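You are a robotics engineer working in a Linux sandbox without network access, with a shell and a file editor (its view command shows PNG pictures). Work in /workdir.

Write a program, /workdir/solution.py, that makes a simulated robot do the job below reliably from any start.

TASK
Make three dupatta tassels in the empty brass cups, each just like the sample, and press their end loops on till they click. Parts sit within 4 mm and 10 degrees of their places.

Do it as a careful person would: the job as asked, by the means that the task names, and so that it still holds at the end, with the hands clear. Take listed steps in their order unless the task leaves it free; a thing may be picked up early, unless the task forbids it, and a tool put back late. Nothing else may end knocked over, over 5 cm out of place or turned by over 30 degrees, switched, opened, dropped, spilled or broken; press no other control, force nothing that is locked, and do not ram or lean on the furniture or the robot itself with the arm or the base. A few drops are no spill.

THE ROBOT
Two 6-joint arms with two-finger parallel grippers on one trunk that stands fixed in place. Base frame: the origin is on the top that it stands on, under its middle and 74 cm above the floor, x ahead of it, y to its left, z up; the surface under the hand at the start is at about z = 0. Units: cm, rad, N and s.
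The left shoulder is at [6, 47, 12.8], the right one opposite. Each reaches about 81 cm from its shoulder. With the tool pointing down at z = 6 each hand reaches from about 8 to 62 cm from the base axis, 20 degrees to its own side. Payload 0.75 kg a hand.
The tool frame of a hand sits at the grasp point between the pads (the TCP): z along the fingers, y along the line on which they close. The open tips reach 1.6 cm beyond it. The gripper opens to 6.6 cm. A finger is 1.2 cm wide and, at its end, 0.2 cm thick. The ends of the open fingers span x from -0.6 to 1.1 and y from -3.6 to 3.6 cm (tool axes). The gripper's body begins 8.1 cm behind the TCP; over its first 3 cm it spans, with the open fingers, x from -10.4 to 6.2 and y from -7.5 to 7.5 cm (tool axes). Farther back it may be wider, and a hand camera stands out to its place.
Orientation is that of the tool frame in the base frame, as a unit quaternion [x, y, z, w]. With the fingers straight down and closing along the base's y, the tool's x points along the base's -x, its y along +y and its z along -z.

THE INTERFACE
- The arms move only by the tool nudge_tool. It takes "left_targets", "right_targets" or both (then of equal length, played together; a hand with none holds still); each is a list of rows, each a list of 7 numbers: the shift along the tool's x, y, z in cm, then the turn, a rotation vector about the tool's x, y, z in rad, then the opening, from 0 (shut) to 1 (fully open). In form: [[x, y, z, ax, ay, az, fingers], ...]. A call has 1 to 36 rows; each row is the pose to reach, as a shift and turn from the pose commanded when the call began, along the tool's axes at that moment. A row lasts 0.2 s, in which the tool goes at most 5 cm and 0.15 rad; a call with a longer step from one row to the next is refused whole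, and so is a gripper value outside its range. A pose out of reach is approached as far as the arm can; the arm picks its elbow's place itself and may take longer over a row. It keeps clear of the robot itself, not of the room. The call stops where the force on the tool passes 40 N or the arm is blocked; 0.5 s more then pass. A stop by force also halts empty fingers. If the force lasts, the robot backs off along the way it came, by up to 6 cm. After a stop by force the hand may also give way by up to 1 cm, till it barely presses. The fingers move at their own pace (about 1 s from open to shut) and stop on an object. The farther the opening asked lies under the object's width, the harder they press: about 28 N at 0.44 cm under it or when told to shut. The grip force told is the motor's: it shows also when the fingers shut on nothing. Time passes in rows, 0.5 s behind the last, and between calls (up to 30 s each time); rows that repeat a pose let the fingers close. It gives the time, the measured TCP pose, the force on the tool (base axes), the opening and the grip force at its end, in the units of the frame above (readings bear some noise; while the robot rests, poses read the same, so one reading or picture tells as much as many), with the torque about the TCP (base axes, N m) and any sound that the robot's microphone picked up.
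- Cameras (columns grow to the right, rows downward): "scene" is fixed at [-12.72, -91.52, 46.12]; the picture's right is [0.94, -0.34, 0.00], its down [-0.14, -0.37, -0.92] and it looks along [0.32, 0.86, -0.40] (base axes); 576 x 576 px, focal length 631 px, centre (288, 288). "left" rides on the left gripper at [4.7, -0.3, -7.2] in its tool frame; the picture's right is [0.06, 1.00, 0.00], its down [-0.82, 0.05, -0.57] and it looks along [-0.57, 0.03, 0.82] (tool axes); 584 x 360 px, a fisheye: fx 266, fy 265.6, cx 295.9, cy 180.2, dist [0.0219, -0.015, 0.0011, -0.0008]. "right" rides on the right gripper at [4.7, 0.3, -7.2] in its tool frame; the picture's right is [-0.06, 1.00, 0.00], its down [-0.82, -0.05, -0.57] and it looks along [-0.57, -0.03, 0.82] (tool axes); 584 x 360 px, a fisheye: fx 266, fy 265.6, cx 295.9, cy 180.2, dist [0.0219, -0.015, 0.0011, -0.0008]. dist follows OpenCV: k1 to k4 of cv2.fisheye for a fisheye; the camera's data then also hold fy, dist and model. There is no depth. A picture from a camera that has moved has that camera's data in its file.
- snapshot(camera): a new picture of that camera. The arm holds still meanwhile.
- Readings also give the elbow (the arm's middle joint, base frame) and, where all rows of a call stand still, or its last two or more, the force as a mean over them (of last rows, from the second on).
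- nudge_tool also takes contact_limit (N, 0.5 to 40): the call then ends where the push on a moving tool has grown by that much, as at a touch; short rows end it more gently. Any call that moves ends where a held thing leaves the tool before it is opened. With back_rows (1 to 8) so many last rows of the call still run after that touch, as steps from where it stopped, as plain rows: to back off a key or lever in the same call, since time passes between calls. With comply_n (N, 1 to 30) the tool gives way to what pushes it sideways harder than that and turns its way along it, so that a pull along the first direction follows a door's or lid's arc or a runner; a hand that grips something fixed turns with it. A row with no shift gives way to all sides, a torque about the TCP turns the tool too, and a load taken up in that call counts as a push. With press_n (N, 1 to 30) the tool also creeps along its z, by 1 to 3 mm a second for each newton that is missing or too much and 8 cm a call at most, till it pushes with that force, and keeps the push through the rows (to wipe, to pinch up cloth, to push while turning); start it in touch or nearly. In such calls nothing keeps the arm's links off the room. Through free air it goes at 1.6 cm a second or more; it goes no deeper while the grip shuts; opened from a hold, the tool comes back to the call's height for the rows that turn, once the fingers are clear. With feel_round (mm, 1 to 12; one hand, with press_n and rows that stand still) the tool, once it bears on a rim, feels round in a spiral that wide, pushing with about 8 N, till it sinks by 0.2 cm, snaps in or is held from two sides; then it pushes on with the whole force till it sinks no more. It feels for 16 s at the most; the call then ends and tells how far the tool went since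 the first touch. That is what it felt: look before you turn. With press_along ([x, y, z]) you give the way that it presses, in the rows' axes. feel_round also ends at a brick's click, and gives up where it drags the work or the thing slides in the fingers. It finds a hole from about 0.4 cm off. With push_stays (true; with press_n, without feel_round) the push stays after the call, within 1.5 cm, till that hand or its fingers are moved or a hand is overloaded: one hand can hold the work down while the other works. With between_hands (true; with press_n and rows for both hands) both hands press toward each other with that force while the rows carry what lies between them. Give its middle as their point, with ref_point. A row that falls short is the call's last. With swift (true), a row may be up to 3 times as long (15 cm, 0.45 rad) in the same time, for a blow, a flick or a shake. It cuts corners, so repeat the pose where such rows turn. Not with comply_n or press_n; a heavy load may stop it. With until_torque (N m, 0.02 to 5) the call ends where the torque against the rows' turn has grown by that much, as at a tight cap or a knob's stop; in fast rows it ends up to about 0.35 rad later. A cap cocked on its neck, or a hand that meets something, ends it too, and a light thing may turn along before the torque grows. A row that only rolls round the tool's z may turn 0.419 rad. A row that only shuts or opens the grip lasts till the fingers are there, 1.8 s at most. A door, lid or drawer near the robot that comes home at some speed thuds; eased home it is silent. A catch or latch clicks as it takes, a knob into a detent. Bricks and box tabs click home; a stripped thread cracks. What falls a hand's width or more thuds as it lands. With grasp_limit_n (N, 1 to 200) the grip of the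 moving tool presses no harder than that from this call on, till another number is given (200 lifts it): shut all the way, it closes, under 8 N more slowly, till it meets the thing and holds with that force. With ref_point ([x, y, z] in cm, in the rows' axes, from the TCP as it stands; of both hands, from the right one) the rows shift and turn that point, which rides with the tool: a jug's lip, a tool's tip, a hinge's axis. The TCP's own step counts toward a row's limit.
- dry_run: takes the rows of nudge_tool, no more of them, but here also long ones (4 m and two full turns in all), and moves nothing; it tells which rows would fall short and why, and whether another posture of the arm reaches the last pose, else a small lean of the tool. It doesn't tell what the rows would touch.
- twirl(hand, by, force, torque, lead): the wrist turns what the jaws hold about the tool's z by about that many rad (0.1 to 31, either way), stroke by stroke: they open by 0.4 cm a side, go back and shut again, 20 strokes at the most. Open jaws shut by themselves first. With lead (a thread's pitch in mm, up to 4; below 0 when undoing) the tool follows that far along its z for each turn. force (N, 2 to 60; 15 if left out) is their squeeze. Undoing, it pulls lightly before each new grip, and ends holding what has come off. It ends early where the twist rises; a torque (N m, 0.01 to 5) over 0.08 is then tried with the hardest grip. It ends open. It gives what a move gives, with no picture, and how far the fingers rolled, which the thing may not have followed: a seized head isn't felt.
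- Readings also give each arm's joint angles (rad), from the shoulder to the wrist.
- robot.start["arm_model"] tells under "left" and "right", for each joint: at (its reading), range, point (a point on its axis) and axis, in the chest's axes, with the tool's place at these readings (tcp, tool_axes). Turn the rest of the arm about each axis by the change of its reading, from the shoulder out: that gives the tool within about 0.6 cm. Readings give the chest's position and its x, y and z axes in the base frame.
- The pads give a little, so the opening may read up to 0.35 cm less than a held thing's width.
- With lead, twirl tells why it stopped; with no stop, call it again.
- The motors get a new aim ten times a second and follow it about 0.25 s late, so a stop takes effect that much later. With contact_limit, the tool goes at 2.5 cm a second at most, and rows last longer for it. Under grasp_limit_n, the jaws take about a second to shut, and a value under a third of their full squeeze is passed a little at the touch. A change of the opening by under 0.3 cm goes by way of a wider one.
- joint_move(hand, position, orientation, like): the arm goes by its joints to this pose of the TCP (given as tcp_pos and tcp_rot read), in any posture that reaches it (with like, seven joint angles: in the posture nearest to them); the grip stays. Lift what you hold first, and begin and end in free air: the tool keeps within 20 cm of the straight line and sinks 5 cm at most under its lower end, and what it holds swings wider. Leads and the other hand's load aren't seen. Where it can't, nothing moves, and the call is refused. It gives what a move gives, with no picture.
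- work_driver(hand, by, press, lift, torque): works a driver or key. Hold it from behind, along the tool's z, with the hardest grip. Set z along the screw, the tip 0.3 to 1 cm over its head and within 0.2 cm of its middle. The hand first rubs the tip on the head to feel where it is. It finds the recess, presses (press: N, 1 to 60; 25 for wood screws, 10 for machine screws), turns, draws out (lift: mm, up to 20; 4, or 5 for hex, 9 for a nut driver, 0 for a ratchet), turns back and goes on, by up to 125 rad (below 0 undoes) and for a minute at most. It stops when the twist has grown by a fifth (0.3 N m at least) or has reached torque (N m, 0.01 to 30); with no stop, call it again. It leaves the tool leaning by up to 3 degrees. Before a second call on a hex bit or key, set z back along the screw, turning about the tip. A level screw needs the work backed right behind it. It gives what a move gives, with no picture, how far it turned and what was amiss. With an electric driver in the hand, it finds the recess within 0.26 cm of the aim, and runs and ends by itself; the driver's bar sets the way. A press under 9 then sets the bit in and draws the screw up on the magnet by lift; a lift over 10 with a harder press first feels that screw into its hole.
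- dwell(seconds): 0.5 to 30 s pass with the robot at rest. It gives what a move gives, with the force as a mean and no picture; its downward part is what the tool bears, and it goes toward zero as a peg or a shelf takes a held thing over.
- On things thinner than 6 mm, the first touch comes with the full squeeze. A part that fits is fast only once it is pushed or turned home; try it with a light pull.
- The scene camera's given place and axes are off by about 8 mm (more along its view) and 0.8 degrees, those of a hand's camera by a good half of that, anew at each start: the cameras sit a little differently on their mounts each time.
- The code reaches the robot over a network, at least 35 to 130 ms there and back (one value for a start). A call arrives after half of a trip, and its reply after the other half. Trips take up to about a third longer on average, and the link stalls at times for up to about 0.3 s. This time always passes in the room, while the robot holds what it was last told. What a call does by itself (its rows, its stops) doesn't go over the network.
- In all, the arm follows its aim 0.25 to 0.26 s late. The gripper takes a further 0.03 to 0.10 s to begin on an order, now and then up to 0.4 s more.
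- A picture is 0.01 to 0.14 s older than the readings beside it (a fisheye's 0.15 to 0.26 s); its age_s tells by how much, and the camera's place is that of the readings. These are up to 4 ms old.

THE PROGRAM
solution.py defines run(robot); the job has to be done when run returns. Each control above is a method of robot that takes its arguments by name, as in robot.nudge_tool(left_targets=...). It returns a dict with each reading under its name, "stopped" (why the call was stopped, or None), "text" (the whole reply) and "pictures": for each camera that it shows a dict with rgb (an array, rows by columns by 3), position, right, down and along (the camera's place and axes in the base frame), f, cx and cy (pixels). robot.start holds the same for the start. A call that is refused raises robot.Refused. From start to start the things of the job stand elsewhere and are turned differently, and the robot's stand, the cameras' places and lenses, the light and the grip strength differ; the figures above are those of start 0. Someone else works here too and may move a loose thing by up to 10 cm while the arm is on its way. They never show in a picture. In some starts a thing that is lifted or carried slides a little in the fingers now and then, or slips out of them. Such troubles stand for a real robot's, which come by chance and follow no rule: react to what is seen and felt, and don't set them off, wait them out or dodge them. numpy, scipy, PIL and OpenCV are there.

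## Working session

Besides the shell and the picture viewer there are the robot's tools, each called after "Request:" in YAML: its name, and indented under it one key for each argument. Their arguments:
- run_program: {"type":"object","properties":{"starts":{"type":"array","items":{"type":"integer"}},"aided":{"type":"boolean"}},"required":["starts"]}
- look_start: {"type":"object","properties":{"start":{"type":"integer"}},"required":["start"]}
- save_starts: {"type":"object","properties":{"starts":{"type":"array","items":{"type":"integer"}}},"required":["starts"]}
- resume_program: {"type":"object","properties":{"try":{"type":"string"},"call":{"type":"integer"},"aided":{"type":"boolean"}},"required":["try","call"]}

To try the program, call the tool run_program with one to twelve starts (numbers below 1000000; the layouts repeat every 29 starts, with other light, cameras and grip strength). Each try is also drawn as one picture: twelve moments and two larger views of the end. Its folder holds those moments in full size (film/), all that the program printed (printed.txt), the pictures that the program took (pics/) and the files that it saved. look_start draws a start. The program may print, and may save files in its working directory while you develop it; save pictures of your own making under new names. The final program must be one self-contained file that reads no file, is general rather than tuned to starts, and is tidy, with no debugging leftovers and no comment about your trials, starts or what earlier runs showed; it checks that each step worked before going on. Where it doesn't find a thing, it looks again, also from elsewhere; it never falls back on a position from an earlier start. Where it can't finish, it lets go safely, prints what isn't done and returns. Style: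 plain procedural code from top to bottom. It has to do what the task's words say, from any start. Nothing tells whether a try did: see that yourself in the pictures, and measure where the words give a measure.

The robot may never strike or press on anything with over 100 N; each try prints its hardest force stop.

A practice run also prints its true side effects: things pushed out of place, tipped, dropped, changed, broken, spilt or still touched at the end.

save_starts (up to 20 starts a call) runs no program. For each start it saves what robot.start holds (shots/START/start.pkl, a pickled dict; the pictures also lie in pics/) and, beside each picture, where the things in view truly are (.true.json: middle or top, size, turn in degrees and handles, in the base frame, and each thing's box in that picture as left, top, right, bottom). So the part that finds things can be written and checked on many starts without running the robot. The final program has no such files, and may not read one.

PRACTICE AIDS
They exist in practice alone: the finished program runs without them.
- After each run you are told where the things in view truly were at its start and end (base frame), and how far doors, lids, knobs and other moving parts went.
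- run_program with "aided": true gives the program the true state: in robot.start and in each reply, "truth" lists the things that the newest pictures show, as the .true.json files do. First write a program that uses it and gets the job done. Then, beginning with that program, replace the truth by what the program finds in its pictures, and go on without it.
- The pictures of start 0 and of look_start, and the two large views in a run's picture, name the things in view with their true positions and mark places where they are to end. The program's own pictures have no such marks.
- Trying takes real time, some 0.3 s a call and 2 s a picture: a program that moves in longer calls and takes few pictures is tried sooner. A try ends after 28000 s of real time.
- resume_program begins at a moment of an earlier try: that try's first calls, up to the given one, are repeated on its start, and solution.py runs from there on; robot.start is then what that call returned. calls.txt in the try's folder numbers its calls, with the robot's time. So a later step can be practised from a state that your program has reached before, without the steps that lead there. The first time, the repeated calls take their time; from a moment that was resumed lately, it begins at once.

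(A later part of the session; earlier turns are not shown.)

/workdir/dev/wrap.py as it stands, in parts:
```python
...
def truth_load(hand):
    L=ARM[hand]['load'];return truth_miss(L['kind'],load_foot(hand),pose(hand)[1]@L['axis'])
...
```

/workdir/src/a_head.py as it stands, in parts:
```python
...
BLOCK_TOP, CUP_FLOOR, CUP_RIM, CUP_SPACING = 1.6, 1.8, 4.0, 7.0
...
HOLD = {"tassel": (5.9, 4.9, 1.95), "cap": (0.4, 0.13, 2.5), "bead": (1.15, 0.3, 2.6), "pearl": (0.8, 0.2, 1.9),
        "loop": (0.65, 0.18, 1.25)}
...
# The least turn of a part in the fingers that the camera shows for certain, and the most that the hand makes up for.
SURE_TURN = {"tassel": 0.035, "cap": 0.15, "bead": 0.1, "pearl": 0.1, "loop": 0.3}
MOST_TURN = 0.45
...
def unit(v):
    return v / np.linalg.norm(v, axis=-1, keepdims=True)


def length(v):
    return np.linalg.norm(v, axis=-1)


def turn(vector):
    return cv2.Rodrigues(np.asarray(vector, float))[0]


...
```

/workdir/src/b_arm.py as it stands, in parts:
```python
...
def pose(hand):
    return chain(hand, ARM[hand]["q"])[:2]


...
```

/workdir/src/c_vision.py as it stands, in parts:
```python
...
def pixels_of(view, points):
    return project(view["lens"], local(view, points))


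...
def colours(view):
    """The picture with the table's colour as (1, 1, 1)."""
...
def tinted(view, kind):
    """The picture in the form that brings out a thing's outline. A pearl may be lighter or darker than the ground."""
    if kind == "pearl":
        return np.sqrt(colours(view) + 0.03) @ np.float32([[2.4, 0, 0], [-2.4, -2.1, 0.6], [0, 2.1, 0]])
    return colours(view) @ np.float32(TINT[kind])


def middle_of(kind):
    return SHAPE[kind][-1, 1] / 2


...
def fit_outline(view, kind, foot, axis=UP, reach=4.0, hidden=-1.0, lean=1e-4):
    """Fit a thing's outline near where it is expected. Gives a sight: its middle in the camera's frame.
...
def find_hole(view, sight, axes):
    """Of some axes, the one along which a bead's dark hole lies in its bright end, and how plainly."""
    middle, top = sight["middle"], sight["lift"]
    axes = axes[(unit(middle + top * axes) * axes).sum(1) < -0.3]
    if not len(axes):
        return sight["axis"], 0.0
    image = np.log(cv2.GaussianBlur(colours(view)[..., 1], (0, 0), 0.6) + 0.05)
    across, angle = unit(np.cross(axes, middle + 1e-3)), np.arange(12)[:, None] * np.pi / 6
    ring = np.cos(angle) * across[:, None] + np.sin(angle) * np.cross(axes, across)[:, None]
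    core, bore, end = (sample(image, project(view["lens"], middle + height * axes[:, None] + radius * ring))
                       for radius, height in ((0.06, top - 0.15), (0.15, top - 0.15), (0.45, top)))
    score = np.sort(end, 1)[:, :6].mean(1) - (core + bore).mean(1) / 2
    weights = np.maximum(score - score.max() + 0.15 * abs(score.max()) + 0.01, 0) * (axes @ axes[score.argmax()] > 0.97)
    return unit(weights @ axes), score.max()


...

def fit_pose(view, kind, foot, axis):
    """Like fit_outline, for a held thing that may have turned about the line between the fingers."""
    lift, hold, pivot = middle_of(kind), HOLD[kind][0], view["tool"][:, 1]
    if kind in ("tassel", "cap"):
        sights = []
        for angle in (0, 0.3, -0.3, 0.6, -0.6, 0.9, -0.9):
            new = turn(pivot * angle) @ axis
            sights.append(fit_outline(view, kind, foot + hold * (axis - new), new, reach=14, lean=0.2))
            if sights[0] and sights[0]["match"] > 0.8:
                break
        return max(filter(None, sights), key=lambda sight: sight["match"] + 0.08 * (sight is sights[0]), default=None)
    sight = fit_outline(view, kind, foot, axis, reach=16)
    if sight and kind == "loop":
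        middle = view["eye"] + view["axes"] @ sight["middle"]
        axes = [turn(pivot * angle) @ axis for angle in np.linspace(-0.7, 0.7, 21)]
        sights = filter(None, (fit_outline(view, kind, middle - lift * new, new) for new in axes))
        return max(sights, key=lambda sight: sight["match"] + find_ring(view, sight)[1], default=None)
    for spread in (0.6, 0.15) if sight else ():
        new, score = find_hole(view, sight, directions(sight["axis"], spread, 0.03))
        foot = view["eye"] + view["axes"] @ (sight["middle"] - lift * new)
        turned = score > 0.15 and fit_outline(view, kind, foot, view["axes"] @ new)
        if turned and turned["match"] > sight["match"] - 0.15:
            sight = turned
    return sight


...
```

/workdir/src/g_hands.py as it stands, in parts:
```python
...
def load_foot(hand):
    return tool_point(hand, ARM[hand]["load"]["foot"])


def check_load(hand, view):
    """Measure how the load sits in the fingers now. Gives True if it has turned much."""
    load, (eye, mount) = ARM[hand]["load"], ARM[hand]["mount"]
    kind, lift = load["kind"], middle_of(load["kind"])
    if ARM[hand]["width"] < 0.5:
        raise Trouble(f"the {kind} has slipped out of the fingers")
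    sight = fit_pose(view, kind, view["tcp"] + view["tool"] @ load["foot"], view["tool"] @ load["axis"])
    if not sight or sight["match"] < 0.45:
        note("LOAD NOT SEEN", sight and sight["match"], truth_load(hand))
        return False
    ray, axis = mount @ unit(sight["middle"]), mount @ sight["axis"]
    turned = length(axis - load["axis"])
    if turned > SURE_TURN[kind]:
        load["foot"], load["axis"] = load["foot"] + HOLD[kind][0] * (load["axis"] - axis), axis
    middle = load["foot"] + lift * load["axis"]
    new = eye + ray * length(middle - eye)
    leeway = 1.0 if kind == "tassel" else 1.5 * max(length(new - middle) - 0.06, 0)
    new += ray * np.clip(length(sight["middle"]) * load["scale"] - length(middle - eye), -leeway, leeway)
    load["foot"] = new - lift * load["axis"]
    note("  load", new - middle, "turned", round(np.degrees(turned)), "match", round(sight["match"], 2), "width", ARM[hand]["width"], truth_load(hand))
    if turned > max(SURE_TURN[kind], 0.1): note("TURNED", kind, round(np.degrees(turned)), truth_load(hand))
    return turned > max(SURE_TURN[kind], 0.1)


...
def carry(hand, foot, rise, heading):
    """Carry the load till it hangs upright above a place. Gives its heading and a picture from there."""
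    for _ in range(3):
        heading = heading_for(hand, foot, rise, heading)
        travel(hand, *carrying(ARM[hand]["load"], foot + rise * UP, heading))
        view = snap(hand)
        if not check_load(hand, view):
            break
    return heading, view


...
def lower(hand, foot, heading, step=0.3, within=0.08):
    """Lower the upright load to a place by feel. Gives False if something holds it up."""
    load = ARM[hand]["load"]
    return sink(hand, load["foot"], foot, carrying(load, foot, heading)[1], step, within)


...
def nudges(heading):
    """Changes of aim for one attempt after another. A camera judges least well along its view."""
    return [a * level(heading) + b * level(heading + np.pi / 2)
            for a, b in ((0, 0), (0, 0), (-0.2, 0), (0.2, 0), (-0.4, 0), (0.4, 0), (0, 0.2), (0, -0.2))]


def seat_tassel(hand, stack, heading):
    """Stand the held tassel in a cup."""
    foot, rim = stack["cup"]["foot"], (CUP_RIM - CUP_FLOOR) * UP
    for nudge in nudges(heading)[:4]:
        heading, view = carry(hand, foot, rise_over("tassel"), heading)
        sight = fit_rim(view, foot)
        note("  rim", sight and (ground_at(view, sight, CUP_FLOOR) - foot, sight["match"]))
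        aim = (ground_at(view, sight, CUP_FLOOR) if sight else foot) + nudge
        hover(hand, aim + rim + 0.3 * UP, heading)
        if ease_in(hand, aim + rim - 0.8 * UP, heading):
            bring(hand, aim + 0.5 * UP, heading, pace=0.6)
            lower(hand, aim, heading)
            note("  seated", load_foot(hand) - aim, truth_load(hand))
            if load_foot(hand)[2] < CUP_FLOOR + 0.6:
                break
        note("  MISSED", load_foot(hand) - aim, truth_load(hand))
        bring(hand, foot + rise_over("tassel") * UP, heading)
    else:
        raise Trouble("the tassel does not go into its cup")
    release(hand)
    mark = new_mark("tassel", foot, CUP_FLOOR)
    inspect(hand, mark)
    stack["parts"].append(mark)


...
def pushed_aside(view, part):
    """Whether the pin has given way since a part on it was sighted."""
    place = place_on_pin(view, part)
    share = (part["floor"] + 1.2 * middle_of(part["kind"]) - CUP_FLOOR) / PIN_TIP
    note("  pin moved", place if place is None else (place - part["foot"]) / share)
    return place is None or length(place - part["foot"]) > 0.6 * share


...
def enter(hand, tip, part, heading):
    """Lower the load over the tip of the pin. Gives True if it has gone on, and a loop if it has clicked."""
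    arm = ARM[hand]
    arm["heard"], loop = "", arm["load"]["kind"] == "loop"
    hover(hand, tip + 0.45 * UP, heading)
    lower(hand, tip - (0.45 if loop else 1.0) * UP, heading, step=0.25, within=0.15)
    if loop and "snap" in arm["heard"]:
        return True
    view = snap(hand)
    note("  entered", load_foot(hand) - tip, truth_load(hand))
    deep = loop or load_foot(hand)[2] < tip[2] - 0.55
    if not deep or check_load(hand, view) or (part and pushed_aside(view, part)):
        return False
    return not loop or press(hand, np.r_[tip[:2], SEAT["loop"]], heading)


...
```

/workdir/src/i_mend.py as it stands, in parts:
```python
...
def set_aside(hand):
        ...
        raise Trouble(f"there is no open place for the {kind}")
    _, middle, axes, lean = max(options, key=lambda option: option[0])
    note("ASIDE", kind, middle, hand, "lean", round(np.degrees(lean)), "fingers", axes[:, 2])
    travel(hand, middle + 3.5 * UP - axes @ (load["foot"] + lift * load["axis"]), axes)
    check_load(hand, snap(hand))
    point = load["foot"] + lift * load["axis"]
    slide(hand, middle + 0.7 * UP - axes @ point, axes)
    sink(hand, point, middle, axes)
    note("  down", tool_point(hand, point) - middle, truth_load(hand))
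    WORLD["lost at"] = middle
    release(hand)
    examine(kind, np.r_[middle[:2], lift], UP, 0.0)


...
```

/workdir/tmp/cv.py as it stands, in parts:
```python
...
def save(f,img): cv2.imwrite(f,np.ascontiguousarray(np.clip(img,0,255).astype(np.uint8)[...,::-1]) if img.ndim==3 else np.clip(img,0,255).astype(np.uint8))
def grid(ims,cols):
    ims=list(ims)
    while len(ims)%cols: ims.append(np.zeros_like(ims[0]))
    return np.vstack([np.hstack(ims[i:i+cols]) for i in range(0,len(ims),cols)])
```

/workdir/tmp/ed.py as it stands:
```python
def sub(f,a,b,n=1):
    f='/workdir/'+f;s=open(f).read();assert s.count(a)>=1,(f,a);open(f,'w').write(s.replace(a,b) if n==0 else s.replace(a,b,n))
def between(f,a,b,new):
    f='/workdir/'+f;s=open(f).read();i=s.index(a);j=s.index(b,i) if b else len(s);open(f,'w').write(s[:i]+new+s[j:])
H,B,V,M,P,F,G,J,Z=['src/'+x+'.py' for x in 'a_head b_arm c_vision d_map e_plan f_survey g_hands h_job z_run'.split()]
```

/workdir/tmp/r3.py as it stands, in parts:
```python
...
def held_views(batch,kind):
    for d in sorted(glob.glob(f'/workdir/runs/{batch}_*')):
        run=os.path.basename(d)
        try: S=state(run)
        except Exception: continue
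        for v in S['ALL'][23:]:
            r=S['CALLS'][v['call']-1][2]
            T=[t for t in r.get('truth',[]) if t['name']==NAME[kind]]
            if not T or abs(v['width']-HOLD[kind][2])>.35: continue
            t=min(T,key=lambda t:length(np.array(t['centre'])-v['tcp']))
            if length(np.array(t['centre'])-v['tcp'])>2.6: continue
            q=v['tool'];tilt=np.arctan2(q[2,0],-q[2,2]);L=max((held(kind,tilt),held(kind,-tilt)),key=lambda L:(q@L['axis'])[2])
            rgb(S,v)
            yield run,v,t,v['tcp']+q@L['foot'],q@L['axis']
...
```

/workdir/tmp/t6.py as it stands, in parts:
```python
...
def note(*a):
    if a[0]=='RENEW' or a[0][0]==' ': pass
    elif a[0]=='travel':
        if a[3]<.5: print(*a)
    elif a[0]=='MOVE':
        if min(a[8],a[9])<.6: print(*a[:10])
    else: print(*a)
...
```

```bash
cd /workdir; for f in runs/0{18,20}_*/out.txt; do awk -v f=$f '/^MOVE|^RELAY|^STAND UP/{kind=($1=="STAND")?$3:$2} kind=="loop"&&/^  tip/{tip=$0} kind=="loop"&&/^  entered/{e=$0; n=0} kind=="loop"&&/^  press/{n++; last=$0; if($0~/snap/){sub(/\|.*/,"",e); print "OK  ",e,"force",$2}} kind=="loop"&&/^MISSED/{sub(/\|.*/,"",e); print "MISS",e,n}' $f; done | sort | awk '{print}' | cut -c1-70
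```

```text
MISS   entered [ 0.08  0.03 -0.21]  3
MISS   entered [-0.01  0.07 -0.18]  4
MISS   entered [-0.05  0.06 -0.13]  4
OK     entered False [0.02 0.12 0.41] pin moved [0.04 0.01 0.  ]  forc
OK     entered True [ 0.    0.02 -0.39] pin moved [-0.06  0.09  0.  ] 
OK     entered True [ 0.01 -0.06 -0.59] pin moved None  force 6
OK     entered True [ 0.02  0.04 -0.37] pin moved [0.18 0.06 0.  ]  fo
OK     entered True [ 0.02 -0.03 -0.61] pin moved [-0.06 -0.01  0.  ] 
OK     entered True [ 0.04 -0.02 -0.38] pin moved [-0.04 -0.01  0.  ] 
OK     entered True [ 0.04 -0.14 -0.42] pin moved [ 0.02 -0.05  0.  ] 
OK     entered True [ 0.07 -0.08 -0.5 ] pin moved [0.03 0.   0.  ]  fo
OK     entered True [ 0.07 -0.2  -0.35] pin moved [-0.08 -0.28  0.  ] 
OK     entered True [ 0.08 -0.02 -0.38] pin moved [0.02 0.03 0.  ]  fo
OK     entered True [ 0.11 -0.02 -0.55] pin moved [0.06 0.14 0.  ]  fo
OK     entered True [ 0.13  0.08 -0.47] pin moved [-0.   0.3  0. ]  fo
OK     entered True [-0.    0.1  -0.48] pin moved [-0.01  0.08  0.  ] 
OK     entered True [-0.01  0.   -0.35] pin moved None  force 6
OK     entered True [-0.01 -0.05 -0.49] pin moved [-0.04 -0.01  0.  ] 
OK     entered True [-0.02  0.   -0.39] pin moved [-0.08  0.06  0.  ] 
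OK     entered True [-0.02  0.   -0.54] pin moved [-0.02  0.02  0.  ] 
OK     entered True [-0.02  0.05 -0.49] pin moved [-0.02  0.03  0.  ] 
OK     entered True [-0.02 -0.05 -0.41] pin moved [-0.06 -0.05  0.  ] 
OK     entered True [-0.03  0.   -0.46] pin moved [0.   0.02 0.  ]  fo
OK     entered True [-0.06 -0.04 -0.32] pin moved [-0.08 -0.03  0.  ] 
OK     entered True [-0.07  0.01 -0.42] pin moved [-0.13 -0.04  0.  ] 
OK     entered [ 0.    0.02 -0.65]  force 0
OK     entered [ 0.01 -0.01 -0.42]  force 3
OK     entered [ 0.02  0.02 -0.41]  force 3
OK     entered [ 0.02  0.04 -0.5 ]  force 0
OK     entered [ 0.02 -0.   -0.31]  force 0
OK     entered [ 0.02 -0.01 -0.37]  force 0
OK     entered [ 0.02 -0.15 -0.48]  force 0
OK     entered [ 0.03  0.07 -0.38]  force 0
OK     entered [ 0.03 -0.02 -0.44]  force 0
OK     entered [ 0.03 -0.08 -0.43]  force 0
OK     entered [ 0.04 -0.04 -0.39]  force 3
OK     entered [ 0.06  0.01 -0.32]  force 0
OK     entered [ 0.06 -0.02 -0.39]  force 3
OK     entered [ 0.06 -0.03 -0.41]  force 0
OK     entered [ 0.07 -0.08 -0.68]  force 0
OK     entered [ 0.11 -0.04 -0.32]  force 0
OK     entered [-0.   -0.01 -0.46]  force 0
OK     entered [-0.01  0.01 -0.53]  force 0
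OK     entered [-0.01  0.04 -0.51]  force 0
OK     entered [-0.01 -0.04 -0.3 ]  force 3
OK     entered [-0.02  0.03 -0.51]  force 3
OK     entered [-0.02  0.07 -0.37]  force 0
OK     entered [-0.02 -0.04 -0.38]  force 0
OK     entered [-0.03 -0.06 -0.34]  force 0
OK     entered [-0.04  0.01 -0.58]  force 0
OK     entered [-0.04  0.07 -0.53]  force 3
OK     entered [-0.04 -0.02 -0.53]  force 3
OK     entered [-0.04 -0.04 -0.37]  force 3
OK     entered [-0.05  0.   -0.31]  force 3
OK     entered [-0.06  0.   -0.46]  force 0
OK     entered [-0.1  -0.   -0.68]  force 3
OK     entered [-0.13 -0.01 -0.39]  force 0
OK     entered [-0.14  0.04 -0.3 ]  force 3
OK     entered [0.01 0.1  0.4 ]  force 0
```

```bash
cd /workdir; grep -v '^travel\|   sight' runs/020_start18/out.txt | grep -B22 -A16 "^  MISSED" | cut -c1-170 | head -90
```

```text
  gripped 1.73 33.2 off [-0.08 -0.02  0.02] moved [-0.01  0.01 -0.02]
  grasp | T-e [ 0.01  0.03 -0.03] tilt 0
  load [-0.11  0.07  0.1 ] turned 2 match 0.89 width 1.73 | T-e [-0.19  0.15  0.09] tilt 0
  load [-0.01  0.01  0.01] turned 0 match 0.93 width 1.73 | T-e [-0.04  0.29  0.02] tilt 3
  rim (array([ 0.04,  0.04, -0.  ]), 0.2375338)
   sink [ 0.19 -0.02  0.69] 0.35
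   sink [ 0.1  -0.    0.42] 0.31
   sink [-0.    0.07  0.09] 0.22
   centre [-0.13  0.05 -0.18]
   centre [-0.14  0.06 -0.14]
   centre [-0.04 -0.16 -0.02]
   centre [-0.16  0.2  -0.08]
  hover [-0.16  0.2  -0.08] | T-e [-0.05  0.33  0.03] tilt 2
   sink [ 0.06 -0.25  0.73] 0.01
   sink [ 0.02 -0.03  0.45] 0.03
   sink [ 0.02 -0.04  0.42] 0.3
   sink [ 0.05 -0.05  0.18] 0.29
   sink [ 0.06 -0.04 -0.09] 0.15
   sink [ 0.05 -0.07  0.84] 0.29
   sink [ 0.03 -0.07  0.69] 0.38
   sink [ 0.04 -0.05  0.64] 0.56
  seated [ 0.04 -0.05  0.64] | T-e [-0.06  0.29  0.01] tilt 3
  MISSED [ 0.04 -0.05  0.64] | T-e [-0.06  0.29  0.01] tilt 3
  load [-0.02  0.    0.05] turned 4 match 0.89 width 1.73 | T-e [-0.05  0.37  0.03] tilt 6
  rim (array([ 0.06,  0.02, -0.  ]), 0.24520713)
   sink [ 0.05  0.1  -0.02] 0
   centre [-0.05 -0.12 -0.17]
   centre [-0.02  0.1  -0.26]
   centre [ 0.06  0.15 -0.26]
   centre [ 0.16 -0.06 -0.33]
  hover [ 0.16 -0.06 -0.33] | T-e [-0.12  0.42  0.08] tilt 3
   sink [ 0.03 -0.01  0.19] 0
   sink [ 0.03 -0.06  0.14] 0.14
   sink [ 0.01 -0.04 -0.25] 0
   sink [ 0.02 -0.08  0.91] 0.21
   sink [ 0.02 -0.07  0.88] 0.44
   sink [-0.01 -0.1   0.69] 0.46
  seated [-0.01 -0.1   0.69] | T-e [-0.05  0.37  0.06] tilt 4
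  MISSED [-0.01 -0.1   0.69] | T-e [-0.05  0.37  0.06] tilt 4
  load [ 0.02 -0.   -0.  ] turned 3 match 0.89 width 1.73 | T-e [-0.15  0.34  0.08] tilt 5
  rim (array([ 0.07,  0.02, -0.  ]), 0.24815728)
   sink [-0.    0.04 -0.16] 0
  hover [-0.    0.04 -0.16] | T-e [-0.12  0.35  0.11] tilt 2
   sink [ 0.05 -0.03  0.93] 0.29
   sink [ 0.06 -0.03  0.92] 0.53
   sink [ 0.16 -0.26  0.91] 0.28
   sink [ 0.06 -0.05  0.92] 0.54
   sink [-0.19  0.37  0.9 ] 0.28
   sink [ 0.08 -0.15  0.85] 0.48
   sink [ 0.04 -0.46  0.84] 0.29
   sink [ 0.01 -0.38  0.85] 0.55
   sink [0.18 0.18 0.84] 0.29
   sink [0.18 0.16 0.83] 0.52
  MISSED [0.01 0.06 2.23] | T-e [-0.11  0.33  0.12] tilt 1
  load [-0.09 -0.01 -0.01] turned 4 match 0.93 width 1.73 | T-e [-0.18  0.54  0.1 ] tilt 1
  rim (array([ 0.08, -0.08, -0.  ]), 0.23032844)
   sink [-0.05 -0.01  0.23] 0.04
   sink [-0.04 -0.04  0.26] 0.3
   sink [ 0.01 -0.14  0.21] 0.45
   sink [-0.04 -0.01 -0.41] 0
  hover [-0.04 -0.01 -0.41] | T-e [-0.07  0.42  0.06] tilt 3
   sink [-0.05  0.02  0.58] 0.19
   sink [0.02 0.13 0.58] 0.44
   sink [ 0.05 -0.01  0.59] 0.67
   sink [ 0.01 -0.03  0.08] 0
   sink [-0.   -0.04  0.19] 0.19
   sink [ 0.01 -0.18  0.19] 0.34
   sink [-0.03 -0.06 -0.13] 0.14
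   sink [0.03 0.06 0.47] 0.02
   sink [0.03 0.04 0.21] 0.06
```

```bash
cd /workdir; grep -v '^travel\|   sight\|   sink\|   centre' runs/020_start23/out.txt | grep -B12 -A60 "thud" | cut -c1-190 | head -100
```

```text
  located [ 0.03 -0.06  0.  ] | T-e [ 0.4  -0.17 -0.05] tilt 0
  pin moved [ 0.1  -0.21  0.  ]
  seated [ 0.03 -0.02  0.08] | T-e [ 0.52 -0.19  0.02] tilt 0
  located [0.02 0.01 0.  ] | T-e [ 0.53 -0.33 -0.  ] tilt 0
MOVE cap [ 37.42 -37.27   0.37] to [36.98 -6.8   1.8 ] right 18 rooms 1.7 3.9 headings [17.2  52.38] 292.2 call 209 pic 55
  located [ 0.01 -0.01  0.03] | T-e [ 0.46 -0.12  0.  ] tilt 0
  located [-0.02 -0.02  0.  ] | T-e [ 0.49 -0.1  -0.  ] tilt 0
  located [-0.   -0.01 -0.  ] | T-e [ 0.49 -0.09 -0.  ] tilt 0
  gripped 2.49 30.3 off [ 0.12  0.05 -0.  ] moved [ 0.14 -0.   -0.  ]
  grasp | T-e [ 0.44 -0.09  0.  ] tilt 0
  load [0.05 0.01 0.03] turned 2 match 0.94 width 2.49 | T-e [ 0.48 -0.08 -0.03] tilt 0
STOPPED 221 stopped in row 9 (right hand): the held thing left the tool; the commanded pose is now the measured one
SOUND 221 thud
TROUBLE the right hand was stopped: stopped in row 9 (right hand): the held thing left the tool; the commanded pose is now the measured one 306.5 call 221 pic 59
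Setback: the right hand was stopped: stopped in row 9 (right hand): the held thing left the tool; the commanded pose is now the measured one
  candidates cap [(0.93, array([ 47.42, -44.2 ,   0.92]))]
  rest 0.89 3
EXAMINED cap [ 47.42 -44.2    0.92] (array([ 47.42, -44.36,   0.92]), array([ 0.78,  0.21, -0.59])) {'name': 'bell cap', 'centre': [47.9, -44.4, 0.9], 'size': [2.5, 2.5, 1.6], 'yaw': -44.0, 
STAND UP cap [ 47.42 -44.36   0.12] [ 0.78  0.21 -0.59] right tilt 15 heading 360 lean 93 room 0.3 call 232 pic 63
  located [0.01 0.06 0.  ] | T-e [ 0.47 -0.1  -0.02] tilt 126
  located [-0.02  0.01  0.  ] | T-e [ 0.49 -0.11 -0.02] tilt 126
  located [-0.01  0.01  0.  ] | T-e [ 0.5  -0.12 -0.02] tilt 126
  gripped 2.42 30.0 off [-0.09  0.31 -0.1 ] moved [-0.04 -0.21 -0.11]
  grasp | T-e [ 0.55 -0.01  0.28] tilt 125
  load [-0.15  0.09 -0.16] turned 4 match 0.98 width 2.42 | T-e [ 0.44 -0.19 -0.02] tilt 125
ASIDE cap [ 12.   -15.     1.27] right lean 93 fingers [ 0.48  0.58 -0.66] call 243 pic 67
  load [-0.03 -0.03 -0.02] turned 2 match 0.92 width 2.42 | T-e [ 0.55 -0.14  0.08] tilt 92
  down [ 0.01 -0.19  0.06] | T-e [ 0.59 -0.11  0.07] tilt 93
  rest 0.95 3
EXAMINED cap [ 12.  -15.    0.8] (array([ 12.24, -14.84,   0.92]), array([ 0.31,  0.75, -0.59])) {'name': 'bell cap', 'centre': [12.7, -14.8, 0.9], 'size': [2.5, 2.5, 1.6], 'yaw': 6.0, 'tilt
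STAND UP cap [ 12.24 -14.84   0.12] [ 0.31  0.75 -0.59] right tilt -40 heading 68 lean 37 room 1.8 call 256 pic 71
  located [-0.11  0.22  0.  ] | T-e [ 0.56 -0.18 -0.02] tilt 126
  located [ 0.   -0.04 -0.  ] | T-e [ 0.56 -0.14 -0.02] tilt 126
  located [-0.   -0.02  0.  ] | T-e [ 0.56 -0.12 -0.02] tilt 126
  gripped 2.39 30.3 off [ 0.05  0.04 -0.05] moved [ 0.01  0.01 -0.04]
  grasp | T-e [ 0.62 -0.12  0.02] tilt 127
  load [-0.02 -0.01 -0.02] turned 3 match 0.91 width 2.39 | T-e [ 0.55 -0.13 -0.  ] tilt 127
ASIDE cap [ 12.   -15.     1.43] right lean 37 fingers [ 0.49  0.57 -0.66] call 267 pic 75
  load [0.01 0.01 0.01] turned 2 match 0.81 width 2.39 | T-e [ 0.67 -0.02  0.05] tilt 38
  down [-0.04 -0.02  0.04] | T-e [0.64 0.02 0.03] tilt 38
  rest 0.94 3
EXAMINED cap [ 12.  -15.    0.8] (array([ 12.  , -15.09,   0.8 ]), array([0., 0., 1.])) {'name': 'bell cap', 'centre': [12.5, -15.1, 0.8], 'size': [2.5, 2.5, 1.6], 'yaw': -86.0, 'tilt': 0, '
MOVE cap [ 12.   -15.09   0.  ] to [36.98 -6.8   1.8 ] right 18 rooms 6.0 3.9 headings [79.34 52.38] 422.5 call 280 pic 79
  located [-0.01  0.05 -0.  ] | T-e [ 0.5  -0.05 -0.  ] tilt 0
  located [-0.02  0.01  0.  ] | T-e [ 0.52 -0.06 -0.  ] tilt 0
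  located [-0.01 -0.    0.  ] | T-e [ 0.54 -0.06 -0.  ] tilt 0
  gripped 2.53 30.3 off [-0.08 -0.06 -0.1 ] moved [ 0.02  0.05 -0.06]
  grasp | T-e [ 0.49 -0.12  0.06] tilt 0
  load [-0.01  0.   -0.01] turned 2 match 0.85 width 2.53 | T-e [ 0.41 -0.11  0.04] tilt 1
  load [ 0.06 -0.03  0.11] turned 2 match 0.86 width 2.47 | T-e [ 0.58 -0.14 -0.03] tilt 4
  located [0.   0.16 0.  ] | T-e [ 0.37 -0.21 -0.05] tilt 0
  tip [ 0.02 -0.14 12.9 ] guess [ 0.15  0.02 -0.  ] 1.0 | T-tip [ 0.5  -0.05] tilt 0
  hover [-0.01 -0.02  0.11] | T-e [ 0.61 -0.17 -0.07] tilt 4
  entered [ 0.05 -0.01 -1.05] | T-e [ 0.56 -0.08 -0.05] tilt 4
  load [ 0. -0.  0.] turned 3 match 0.82 width 2.47 | T-e [ 0.56 -0.08 -0.05] tilt 4
  located [-0.03  0.04  0.  ] | T-e [ 0.49 -0.25 -0.05] tilt 0
  pin moved [-0.09  0.13  0.  ]
  seated [-0.06 -0.    0.07] | T-e [ 0.58 -0.09  0.03] tilt 4
  located [ 0.03 -0.04  0.  ] | T-e [ 0.49 -0.15 -0.  ] tilt 0
MOVE bead [ 23.59 -13.91   0.01] to [36.95  7.22  1.8 ] left 18 rooms 2.8 4.1 headings [-73.9  -52.12] 466.8 call 311 pic 86
  located [-0.01  0.03 -0.01] | T-e [ 0.53 -0.22  0.05] tilt 0
  located [ 0.03  0.01 -0.  ] | T-e [ 0.5  -0.22  0.05] tilt 0
TROUBLE the fingers do not get down round the bead 477.9 call 318 pic 88
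Setback: the fingers do not get down round the bead
MOVE bead [ 23.6  -13.88   0.  ] to [36.95  7.22  1.8 ] right 26 rooms 2.0 1.8 headings [92.01 60.28] 489.9 call 322 pic 88
  located [-0.03 -0.13  0.  ] | T-e [ 0.52 -0.1   0.05] tilt 0
  located [-0.03 -0.06 -0.  ] | T-e [ 0.55 -0.03  0.05] tilt 0
  located [ 0.02 -0.08  0.  ] | T-e [0.53 0.04 0.05] tilt 0
  gripped 2.49 29.9 off [ 0.12 -0.07 -0.12] moved [-0.01  0.14 -0.01]
  grasp | T-e [ 0.51 -0.02  0.06] tilt 0
  load [-0.    0.01  0.  ] turned 1 match 1.0 width 2.48 | T-e [0.5  0.03 0.02] tilt 0
  load [ 0.01 -0.    0.01] turned 2 match 0.96 width 2.48 | T-e [ 0.55 -0.11 -0.06] tilt 0
  located [-0.02 -0.11 -0.  ] | T-e [ 0.57 -0.21  0.  ] tilt 0
```

```bash
cd /workdir; rm -rf tmp/src_v7; cp -r src tmp/src_v7; cd tmp; cat > x.py <<'E'
from ed import *
sub(V,'''    image = np.log(cv2.GaussianBlur(colours(view)[..., 1], (0, 0), 0.6) + 0.05)
''','''    light = colours(view)[..., 1]
    if sight["kind"] == "bead":
        light = np.clip(3 * tinted(view, "bead"), 0, light)
    image = np.log(cv2.GaussianBlur(light, (0, 0), 0.6) + 0.05)
''')
sub(V,'''    """Of some axes, the one along which a bead's dark hole lies in its bright end, and how plainly."""
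''','''    """Of some axes, the one along which a bead's dark hole lies in its bright end, and how plainly.

    Ground that shows through a large bead counts as dark."""
''')
between(V,'''def fit_pose(''','''    sight = fit_outline(view, kind, foot, axis, reach=16)
    if sight and kind == "loop"''','''def fit_pose(view, kind, foot, axis):
    """Like fit_outline, for a held thing that may have turned about the line between the fingers.

    A long outline counts for more than a short one, since a tassel's head alone is like a tassel seen end on."""
    lift, hold, pivot = middle_of(kind), HOLD[kind][0], view["tool"][:, 1]
    if kind in ("tassel", "cap"):
        options = [(0, None)]
        for angle in (0, 0.3, -0.3, 0.6, -0.6, 0.9, -0.9):
            new = turn(pivot * angle) @ axis
            sight = fit_outline(view, kind, foot + hold * (axis - new), new, reach=14, lean=0.2)
            if sight and angle == 0 and sight["match"] > (0.62 if kind == "tassel" else 0.8):
                return sight
            if sight:
                extent = np.ptp(sight["pixels"], axis=0).max() if kind == "tassel" else 1
                options.append(((sight["match"] + 0.08 * (angle == 0)) * np.sqrt(extent), sight))
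        return max(options, key=lambda option: option[0])[1]
''')
sub(H,'"cap": 0.15, "bead": 0.1, "pearl": 0.1,','"cap": 0.2, "bead": 0.1, "pearl": 0.14,')
sub(G,'Gives True if it has turned much."""','Gives the angle by which it has surely turned."""')
sub(G,'''truth_load(hand))
        return False
    ray, axis''','''truth_load(hand))
        return 0.0
    ray, axis''')
sub(G,'''    return turned > max(SURE_TURN[kind], 0.1)
''','''    return turned if turned > SURE_TURN[kind] else 0.0
''')
sub(G,'''        if not check_load(hand, view):
            break
    return heading, view''','''        if check_load(hand, view) < 0.1:
            break
    return heading, view''')
sub(G,'''    deep = loop or load_foot(hand)[2] < tip[2] - 0.55
    if not deep or check_load(hand, view) or (part and pushed_aside(view, part)):''','''    deep = load_foot(hand)[2] < tip[2] - (0.27 if loop else 0.55)
    if not deep or check_load(hand, view) > 0.25 or (part and pushed_aside(view, part)):''')
sub(G,'''    for nudge in nudges(heading)[:4]:''','''    for nudge in nudges(heading)[:6]:''')
sub(G,'''            lower(hand, aim, heading)
            note("  seated", load_foot(hand) - aim, truth_load(hand))
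            if load_foot(hand)[2] < CUP_FLOOR + 0.6:''','''            if not lower(hand, aim, heading) and load_foot(hand)[2] > CUP_FLOOR + 0.4:
                lower(hand, aim, heading)
            note("  seated", load_foot(hand) - aim, truth_load(hand))
            if load_foot(hand)[2] < CUP_FLOOR + 0.9:''')
E
python3 x.py; cat > r4.py <<'E'
from r3 import *
for kind in sys.argv[2:]:
  R=[]
  for run,v,t,foot,axis in held_views(sys.argv[1],kind):
    s=fit_pose(v,kind,foot,axis)
    est=np.degrees(np.arccos(min((v['axes']@s['axis'])[2],1))) if s else -1
    R.append(abs(est-t['tilt']))
    if abs(est-t['tilt'])>6 or s['match']<.62: print(run,v['n'],'true',t['tilt'],'guess',round(np.degrees(np.arccos(axis[2]))),'est',round(est),s and round(s['match'],2))
  print(kind,len(R),np.round(np.percentile(R,[50,90,97]),1))
E
sed -i "s/if length(np.array(t\['centre'\])-v\['tcp'\])>2.6: continue/if length(np.array(t['centre'])-v['tcp'])>(3 if kind=='tassel' else 2.6): continue/" r3.py; python3 r4.py 020 tassel cap; python3 r4.py 018 tassel cap
```

```text
020_start19 27 true 49 guess 2 est 5 0.92
020_start19 34 true 94 guess 0 est 57 0.44
020_start21 41 true 95 guess 0 est 55 0.43
020_start21 69 true 91 guess 0 est 58 0.49
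020_start21 70 true 16 guess 1 est 7 0.8
tassel 89 [ 1.8  4.2 34.5]
020_start18 61 true 0 guess 0 est 67 0.89
020_start19 82 true 0 guess 0 est 69 0.89
020_start23 66 true 125 guess 0 est 6 0.54
020_start23 67 true 92 guess 1 est 39 0.48
020_start23 74 true 127 guess 0 est 80 0.83
020_start23 75 true 38 guess 0 est 5 0.73
020_start8 60 true 0 guess 0 est 12 0.95
020_start8 61 true 1 guess 0 est 11 0.95
020_start8 62 true 0 guess 0 est 9 0.94
020_start8 63 true 12 guess 2 est 3 0.95
020_start8 64 true 12 guess 2 est 1 0.92
cap 125 [ 1.3  5.4 49. ]
tassel 48 [2.3 3.7 4.5]
018_start3 46 true 41 guess 0 est 50 0.8
018_start3 54 true 17 guess 14 est 5 0.81
018_start3 55 true 16 guess 13 est 48 0.78
018_start8 58 true 1 guess 0 est 7 0.88
018_start8 60 true 0 guess 1 est 9 0.9
018_start9 51 true 2 guess 4 est 60 0.83
018_start9 52 true 18 guess 14 est 51 0.89
018_start9 65 true 0 guess 0 est 7 0.97
cap 134 [1.4 3.3 9.2]
```

```bash
cd /workdir/tmp; cat > r5.py <<'E'
from r3 import *
out=[]
want={('020_start18',61),('020_start19',82),('018_start9',51),('018_start9',52),('018_start3',55),('018_start3',46)}
for b in('020','018'):
  for run,v,t,foot,axis in held_views(b,'cap'):
    if (run,v['n']) not in want: continue
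    pivot=v['tool'][:,1];print(run,v['n'],t['tilt'],v['width'])
    c=pixels_of(v,foot+.8*axis);K=4;x0,y0=(c-70).astype(int)
    im=cv2.resize(v['rgb'][y0:y0+140,x0:x0+140],None,fx=K,fy=K,interpolation=cv2.INTER_CUBIC)
    best=fit_pose(v,'cap',foot,axis)
    for angle in (0, 0.3, -0.3, 0.6, -0.6, 0.9, -0.9):
        new=turn(pivot*angle)@axis;s=fit_outline(v,'cap',foot+.4*(axis-new),new,reach=14,lean=.2)
        if s: print('   ',angle,round(s['match'],2),round(np.degrees(np.arccos(min((v['axes']@s['axis'])[2],1)))),round(length(s['middle'])/length(foot+.8*axis-v['eye']),2))
        if angle==0: first=s
    for s,col in((first,(0,255,0)),(best,(255,0,255))):
        for p in s['pixels']: cv2.circle(im,tuple(np.round((p-[x0,y0]+.5)*K-.5).astype(int)),1,col,-1)
    out.append(im)
save('/workdir/tmp/a.png',grid(out,3))
E
rm -f a.png; python3 r5.py
```

```text
020_start18 61 0 2.51
    0 0.8 1 1.0
    0.3 0.8 1 1.0
    -0.3 0.8 1 1.0
    0.6 0.44 34 1.07
    -0.6 0.62 5 0.97
    0.9 0.38 55 1.04
    -0.9 0.89 67 0.98
020_start19 82 0 2.55
    0 0.8 1 0.98
    0.3 0.8 1 0.98
    -0.3 0.82 1 0.98
    0.6 0.55 32 1.05
    -0.6 0.89 2 0.97
    0.9 0.44 50 1.05
    -0.9 0.89 69 0.97
018_start3 46 41 2.38
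    0 0.47 14 1.01
    0.3 0.39 30 0.99
    -0.3 0.47 22 1.02
    0.6 0.78 43 1.06
    -0.6 0.45 38 1.03
    0.9 0.8 50 1.04
    -0.9 0.47 48 1.02
018_start3 55 16 2.37
    0 0.68 17 1.01
    0.3 0.6 22 1.05
    -0.3 0.43 40 1.0
    0.6 0.58 44 1.06
    -0.6 0.44 48 0.98
    0.9 0.78 48 1.0
    -0.9 0.51 54 0.99
018_start9 51 2 2.34
    0 0.41 12 1.0
    0.3 0.72 14 1.08
    -0.3 0.34 12 0.99
    0.6 0.8 49 1.09
    -0.6 0.19 36 0.95
    0.9 0.83 60 1.02
    -0.9 0.18 51 0.99
018_start9 52 18 2.34
    0 0.74 18 1.01
    0.3 0.55 15 1.05
    -0.3 0.52 32 0.96
    0.6 0.71 32 1.0
    -0.6 0.68 25 0.95
    0.9 0.89 51 1.03
    -0.9 0.48 39 0.97
```

View /workdir/tmp/a.png

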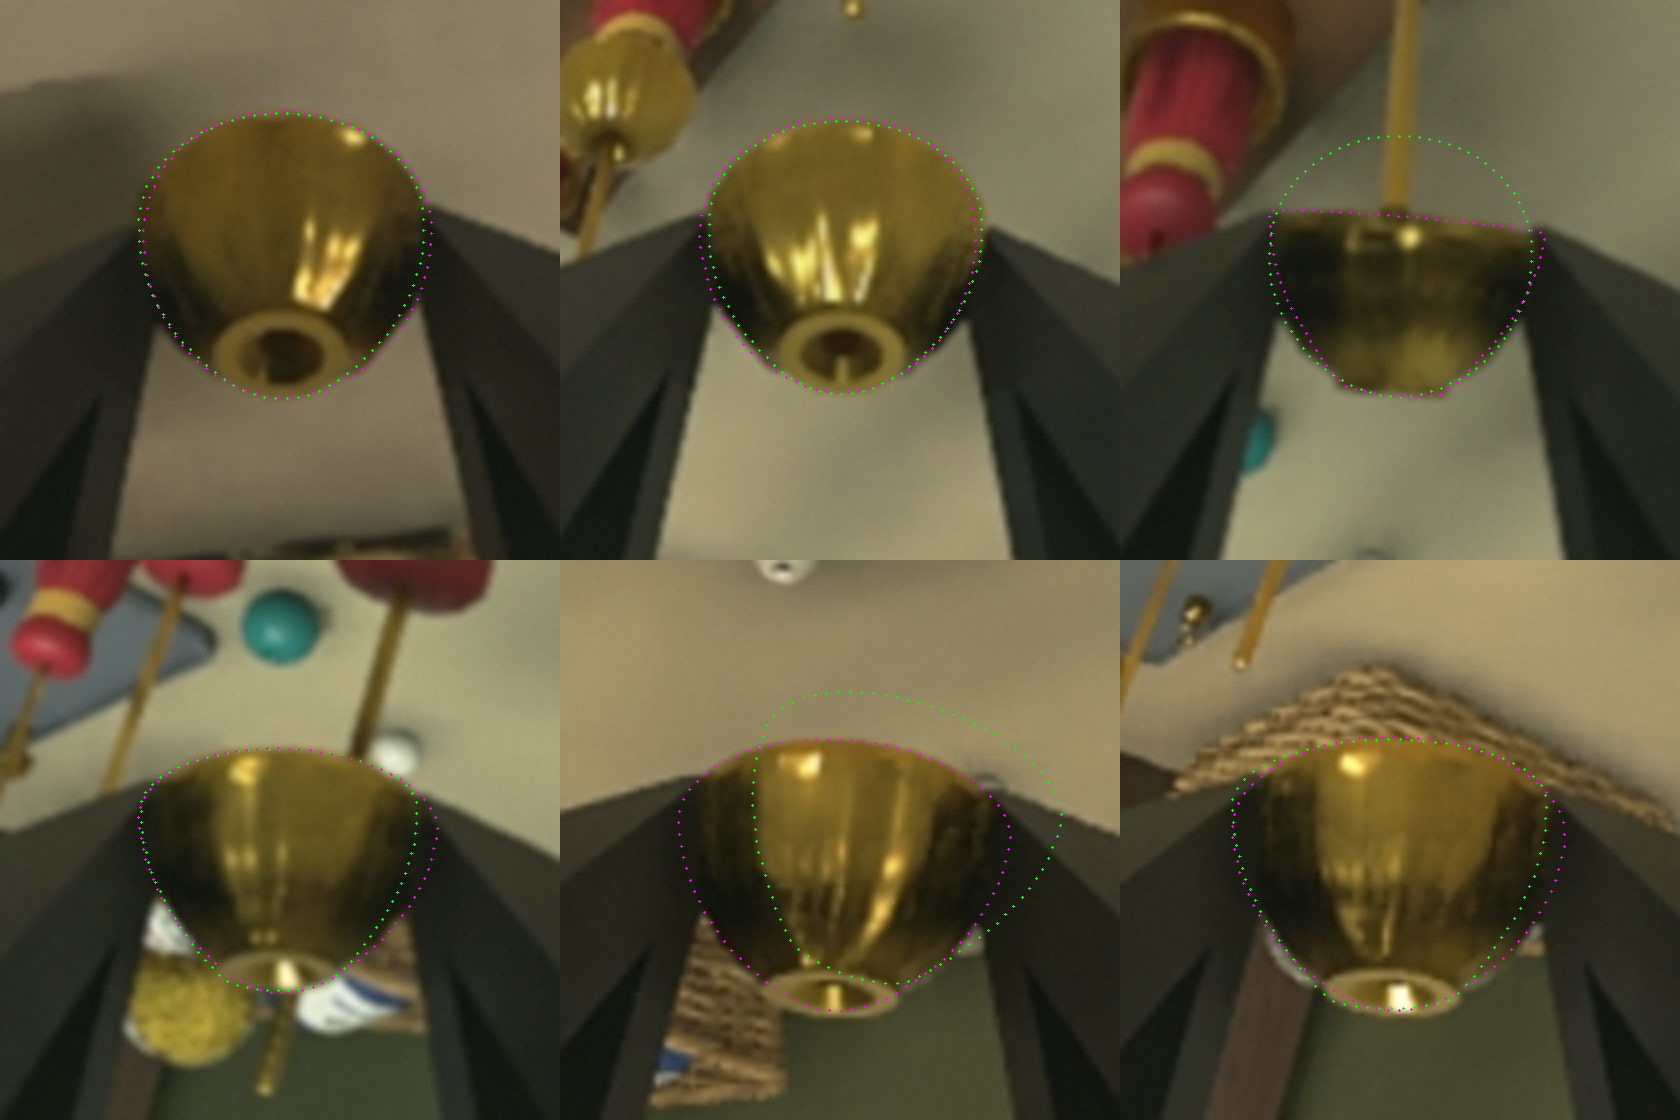

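```bash
cd /workdir/tmp; cat > x.py <<'E'
from ed import *
between(V,'''def fit_pose(''','''    sight = fit_outline(view, kind, foot, axis, reach=16)
    if sight and kind == "loop"''','''def fit_pose(view, kind, foot, axis):
    """Like fit_outline, for a held thing that may have turned about the line between the fingers.

    An outline is the same from above and from below, so the thing is taken to show the end that it showed before.
    A long outline counts for more than a short one, since a tassel's head alone is like a tassel seen end on."""
    lift, hold, pivot = middle_of(kind), HOLD[kind][0], view["tool"][:, 1]
    if kind in ("tassel", "cap"):
        options, facing = [(0, None)], np.sign(axis @ (foot + lift * axis - view["eye"]))
        for angle in (0, 0.3, -0.3, 0.6, -0.6, 0.9, -0.9):
            new = turn(pivot * angle) @ axis
            sight = fit_outline(view, kind, foot + hold * (axis - new), new, reach=14, lean=0.2)
            if sight and angle == 0 and sight["match"] > (0.62 if kind == "tassel" else 0.8):
                return sight
            if sight and facing * sight["axis"] @ unit(sight["middle"]) > -0.15:
                extent = np.ptp(sight["pixels"], axis=0).max() if kind == "tassel" else 1
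                options.append(((sight["match"] + 0.08 * (angle == 0)) * np.sqrt(extent), sight))
        return max(options, key=lambda option: option[0])[1]
''')
E
python3 x.py; python3 r4.py 020 cap; python3 r4.py 018 cap; python3 r4.py 017 cap tassel
```

```text
020_start18 61 true 0 guess 0 est 67 0.89
020_start19 82 true 0 guess 0 est 69 0.89
020_start23 66 true 125 guess 0 est 6 0.54
020_start23 67 true 92 guess 1 est 39 0.48
020_start23 74 true 127 guess 0 est 80 0.83
020_start23 75 true 38 guess 0 est 5 0.73
020_start8 60 true 0 guess 0 est 12 0.95
020_start8 61 true 1 guess 0 est 11 0.95
020_start8 62 true 0 guess 0 est 9 0.94
020_start8 63 true 12 guess 2 est 3 0.95
020_start8 64 true 12 guess 2 est 1 0.92
cap 125 [ 1.3  5.4 49. ]
018_start3 46 true 41 guess 0 est 50 0.8
018_start3 54 true 17 guess 14 est 5 0.81
018_start8 58 true 1 guess 0 est 7 0.88
018_start8 60 true 0 guess 1 est 9 0.9
018_start9 51 true 2 guess 4 est 14 0.72
018_start9 65 true 0 guess 0 est 7 0.97
cap 134 [1.4 3.2 7. ]
017_start12 87 true 126 guess 0 est 10 0.49
017_start12 88 true 39 guess 0 est 6 0.68
017_start8 82 true 127 guess 0 est 28 0.38
017_start8 83 true 121 guess 0 est 29 0.48
017_start8 90 true 127 guess 0 est 17 0.52
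017_start8 91 true 38 guess 0 est 5 0.75
cap 11 [ 32.9 110.2 114.4]
017_start1 34 true 91 guess 0 est 7 0.13
017_start12 34 true 94 guess 0 est 77 0.54
017_start13 34 true 91 guess 0 est 53 0.51
017_start8 34 true 87 guess 0 est 55 0.29
017_start9 34 true 94 guess 0 est 56 0.48
tassel 17 [ 2.9 38.3 62.2]
```

```bash
cd /workdir/tmp; cat > x.py <<'E'
from ed import *
between(V,'''def fit_pose(''','''    sight = fit_outline(view, kind, foot, axis, reach=16)
    if sight and kind == "loop"''','''def fit_pose(view, kind, foot, axis):
    """Like fit_outline, for a held thing that may have turned about the line between the fingers.

    Far apart poses can have the same outline, so a turn counts against a pose. A long outline counts for more than
    a short one, since a tassel's head alone is like a tassel seen end on."""
    lift, hold, pivot = middle_of(kind), HOLD[kind][0], view["tool"][:, 1]
    if kind in ("tassel", "cap"):
        options = [(0, None)]
        for angle in (0, 0.3, -0.3, 0.6, -0.6, 0.9, -0.9):
            new = turn(pivot * angle) @ axis
            sight = fit_outline(view, kind, foot + hold * (axis - new), new, reach=14, lean=0.2)
            if sight and angle == 0 and sight["match"] > (0.62 if kind == "tassel" else 0.8):
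                return sight
            if sight:
                extent = np.ptp(sight["pixels"], axis=0).max() if kind == "tassel" else 1
                turned = length(view["axes"] @ sight["axis"] - axis)
                options.append(((sight["match"] - 0.3 * turned) * np.sqrt(extent), sight))
        return max(options, key=lambda option: option[0])[1]
''')
E
python3 x.py; python3 r4.py 020 cap tassel; python3 r4.py 018 cap
```

```text
020_start21 89 true 0 guess 0 est 11 0.82
020_start23 66 true 125 guess 0 est 6 0.54
020_start23 67 true 92 guess 1 est 39 0.48
020_start23 74 true 127 guess 0 est 10 0.51
020_start23 75 true 38 guess 0 est 5 0.73
020_start8 60 true 0 guess 0 est 12 0.95
020_start8 61 true 1 guess 0 est 11 0.95
020_start8 62 true 0 guess 0 est 9 0.94
020_start8 63 true 12 guess 2 est 3 0.95
020_start8 64 true 12 guess 2 est 1 0.92
cap 125 [ 1.3  5.2 17.5]
020_start19 27 true 49 guess 2 est 5 0.92
020_start19 34 true 94 guess 0 est 2 0.35
020_start21 41 true 95 guess 0 est 33 0.43
020_start21 69 true 91 guess 0 est 2 0.44
020_start21 70 true 16 guess 1 est 7 0.8
tassel 89 [ 1.8  4.2 50.7]
018_start14 51 true 0 guess 0 est 6 0.85
018_start3 51 true 35 guess 2 est 8 0.67
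018_start3 54 true 17 guess 14 est 5 0.81
018_start8 58 true 1 guess 0 est 7 0.88
018_start8 60 true 0 guess 1 est 9 0.9
018_start9 51 true 2 guess 4 est 14 0.72
018_start9 65 true 0 guess 0 est 7 0.97
cap 134 [1.4 3.3 7. ]
```

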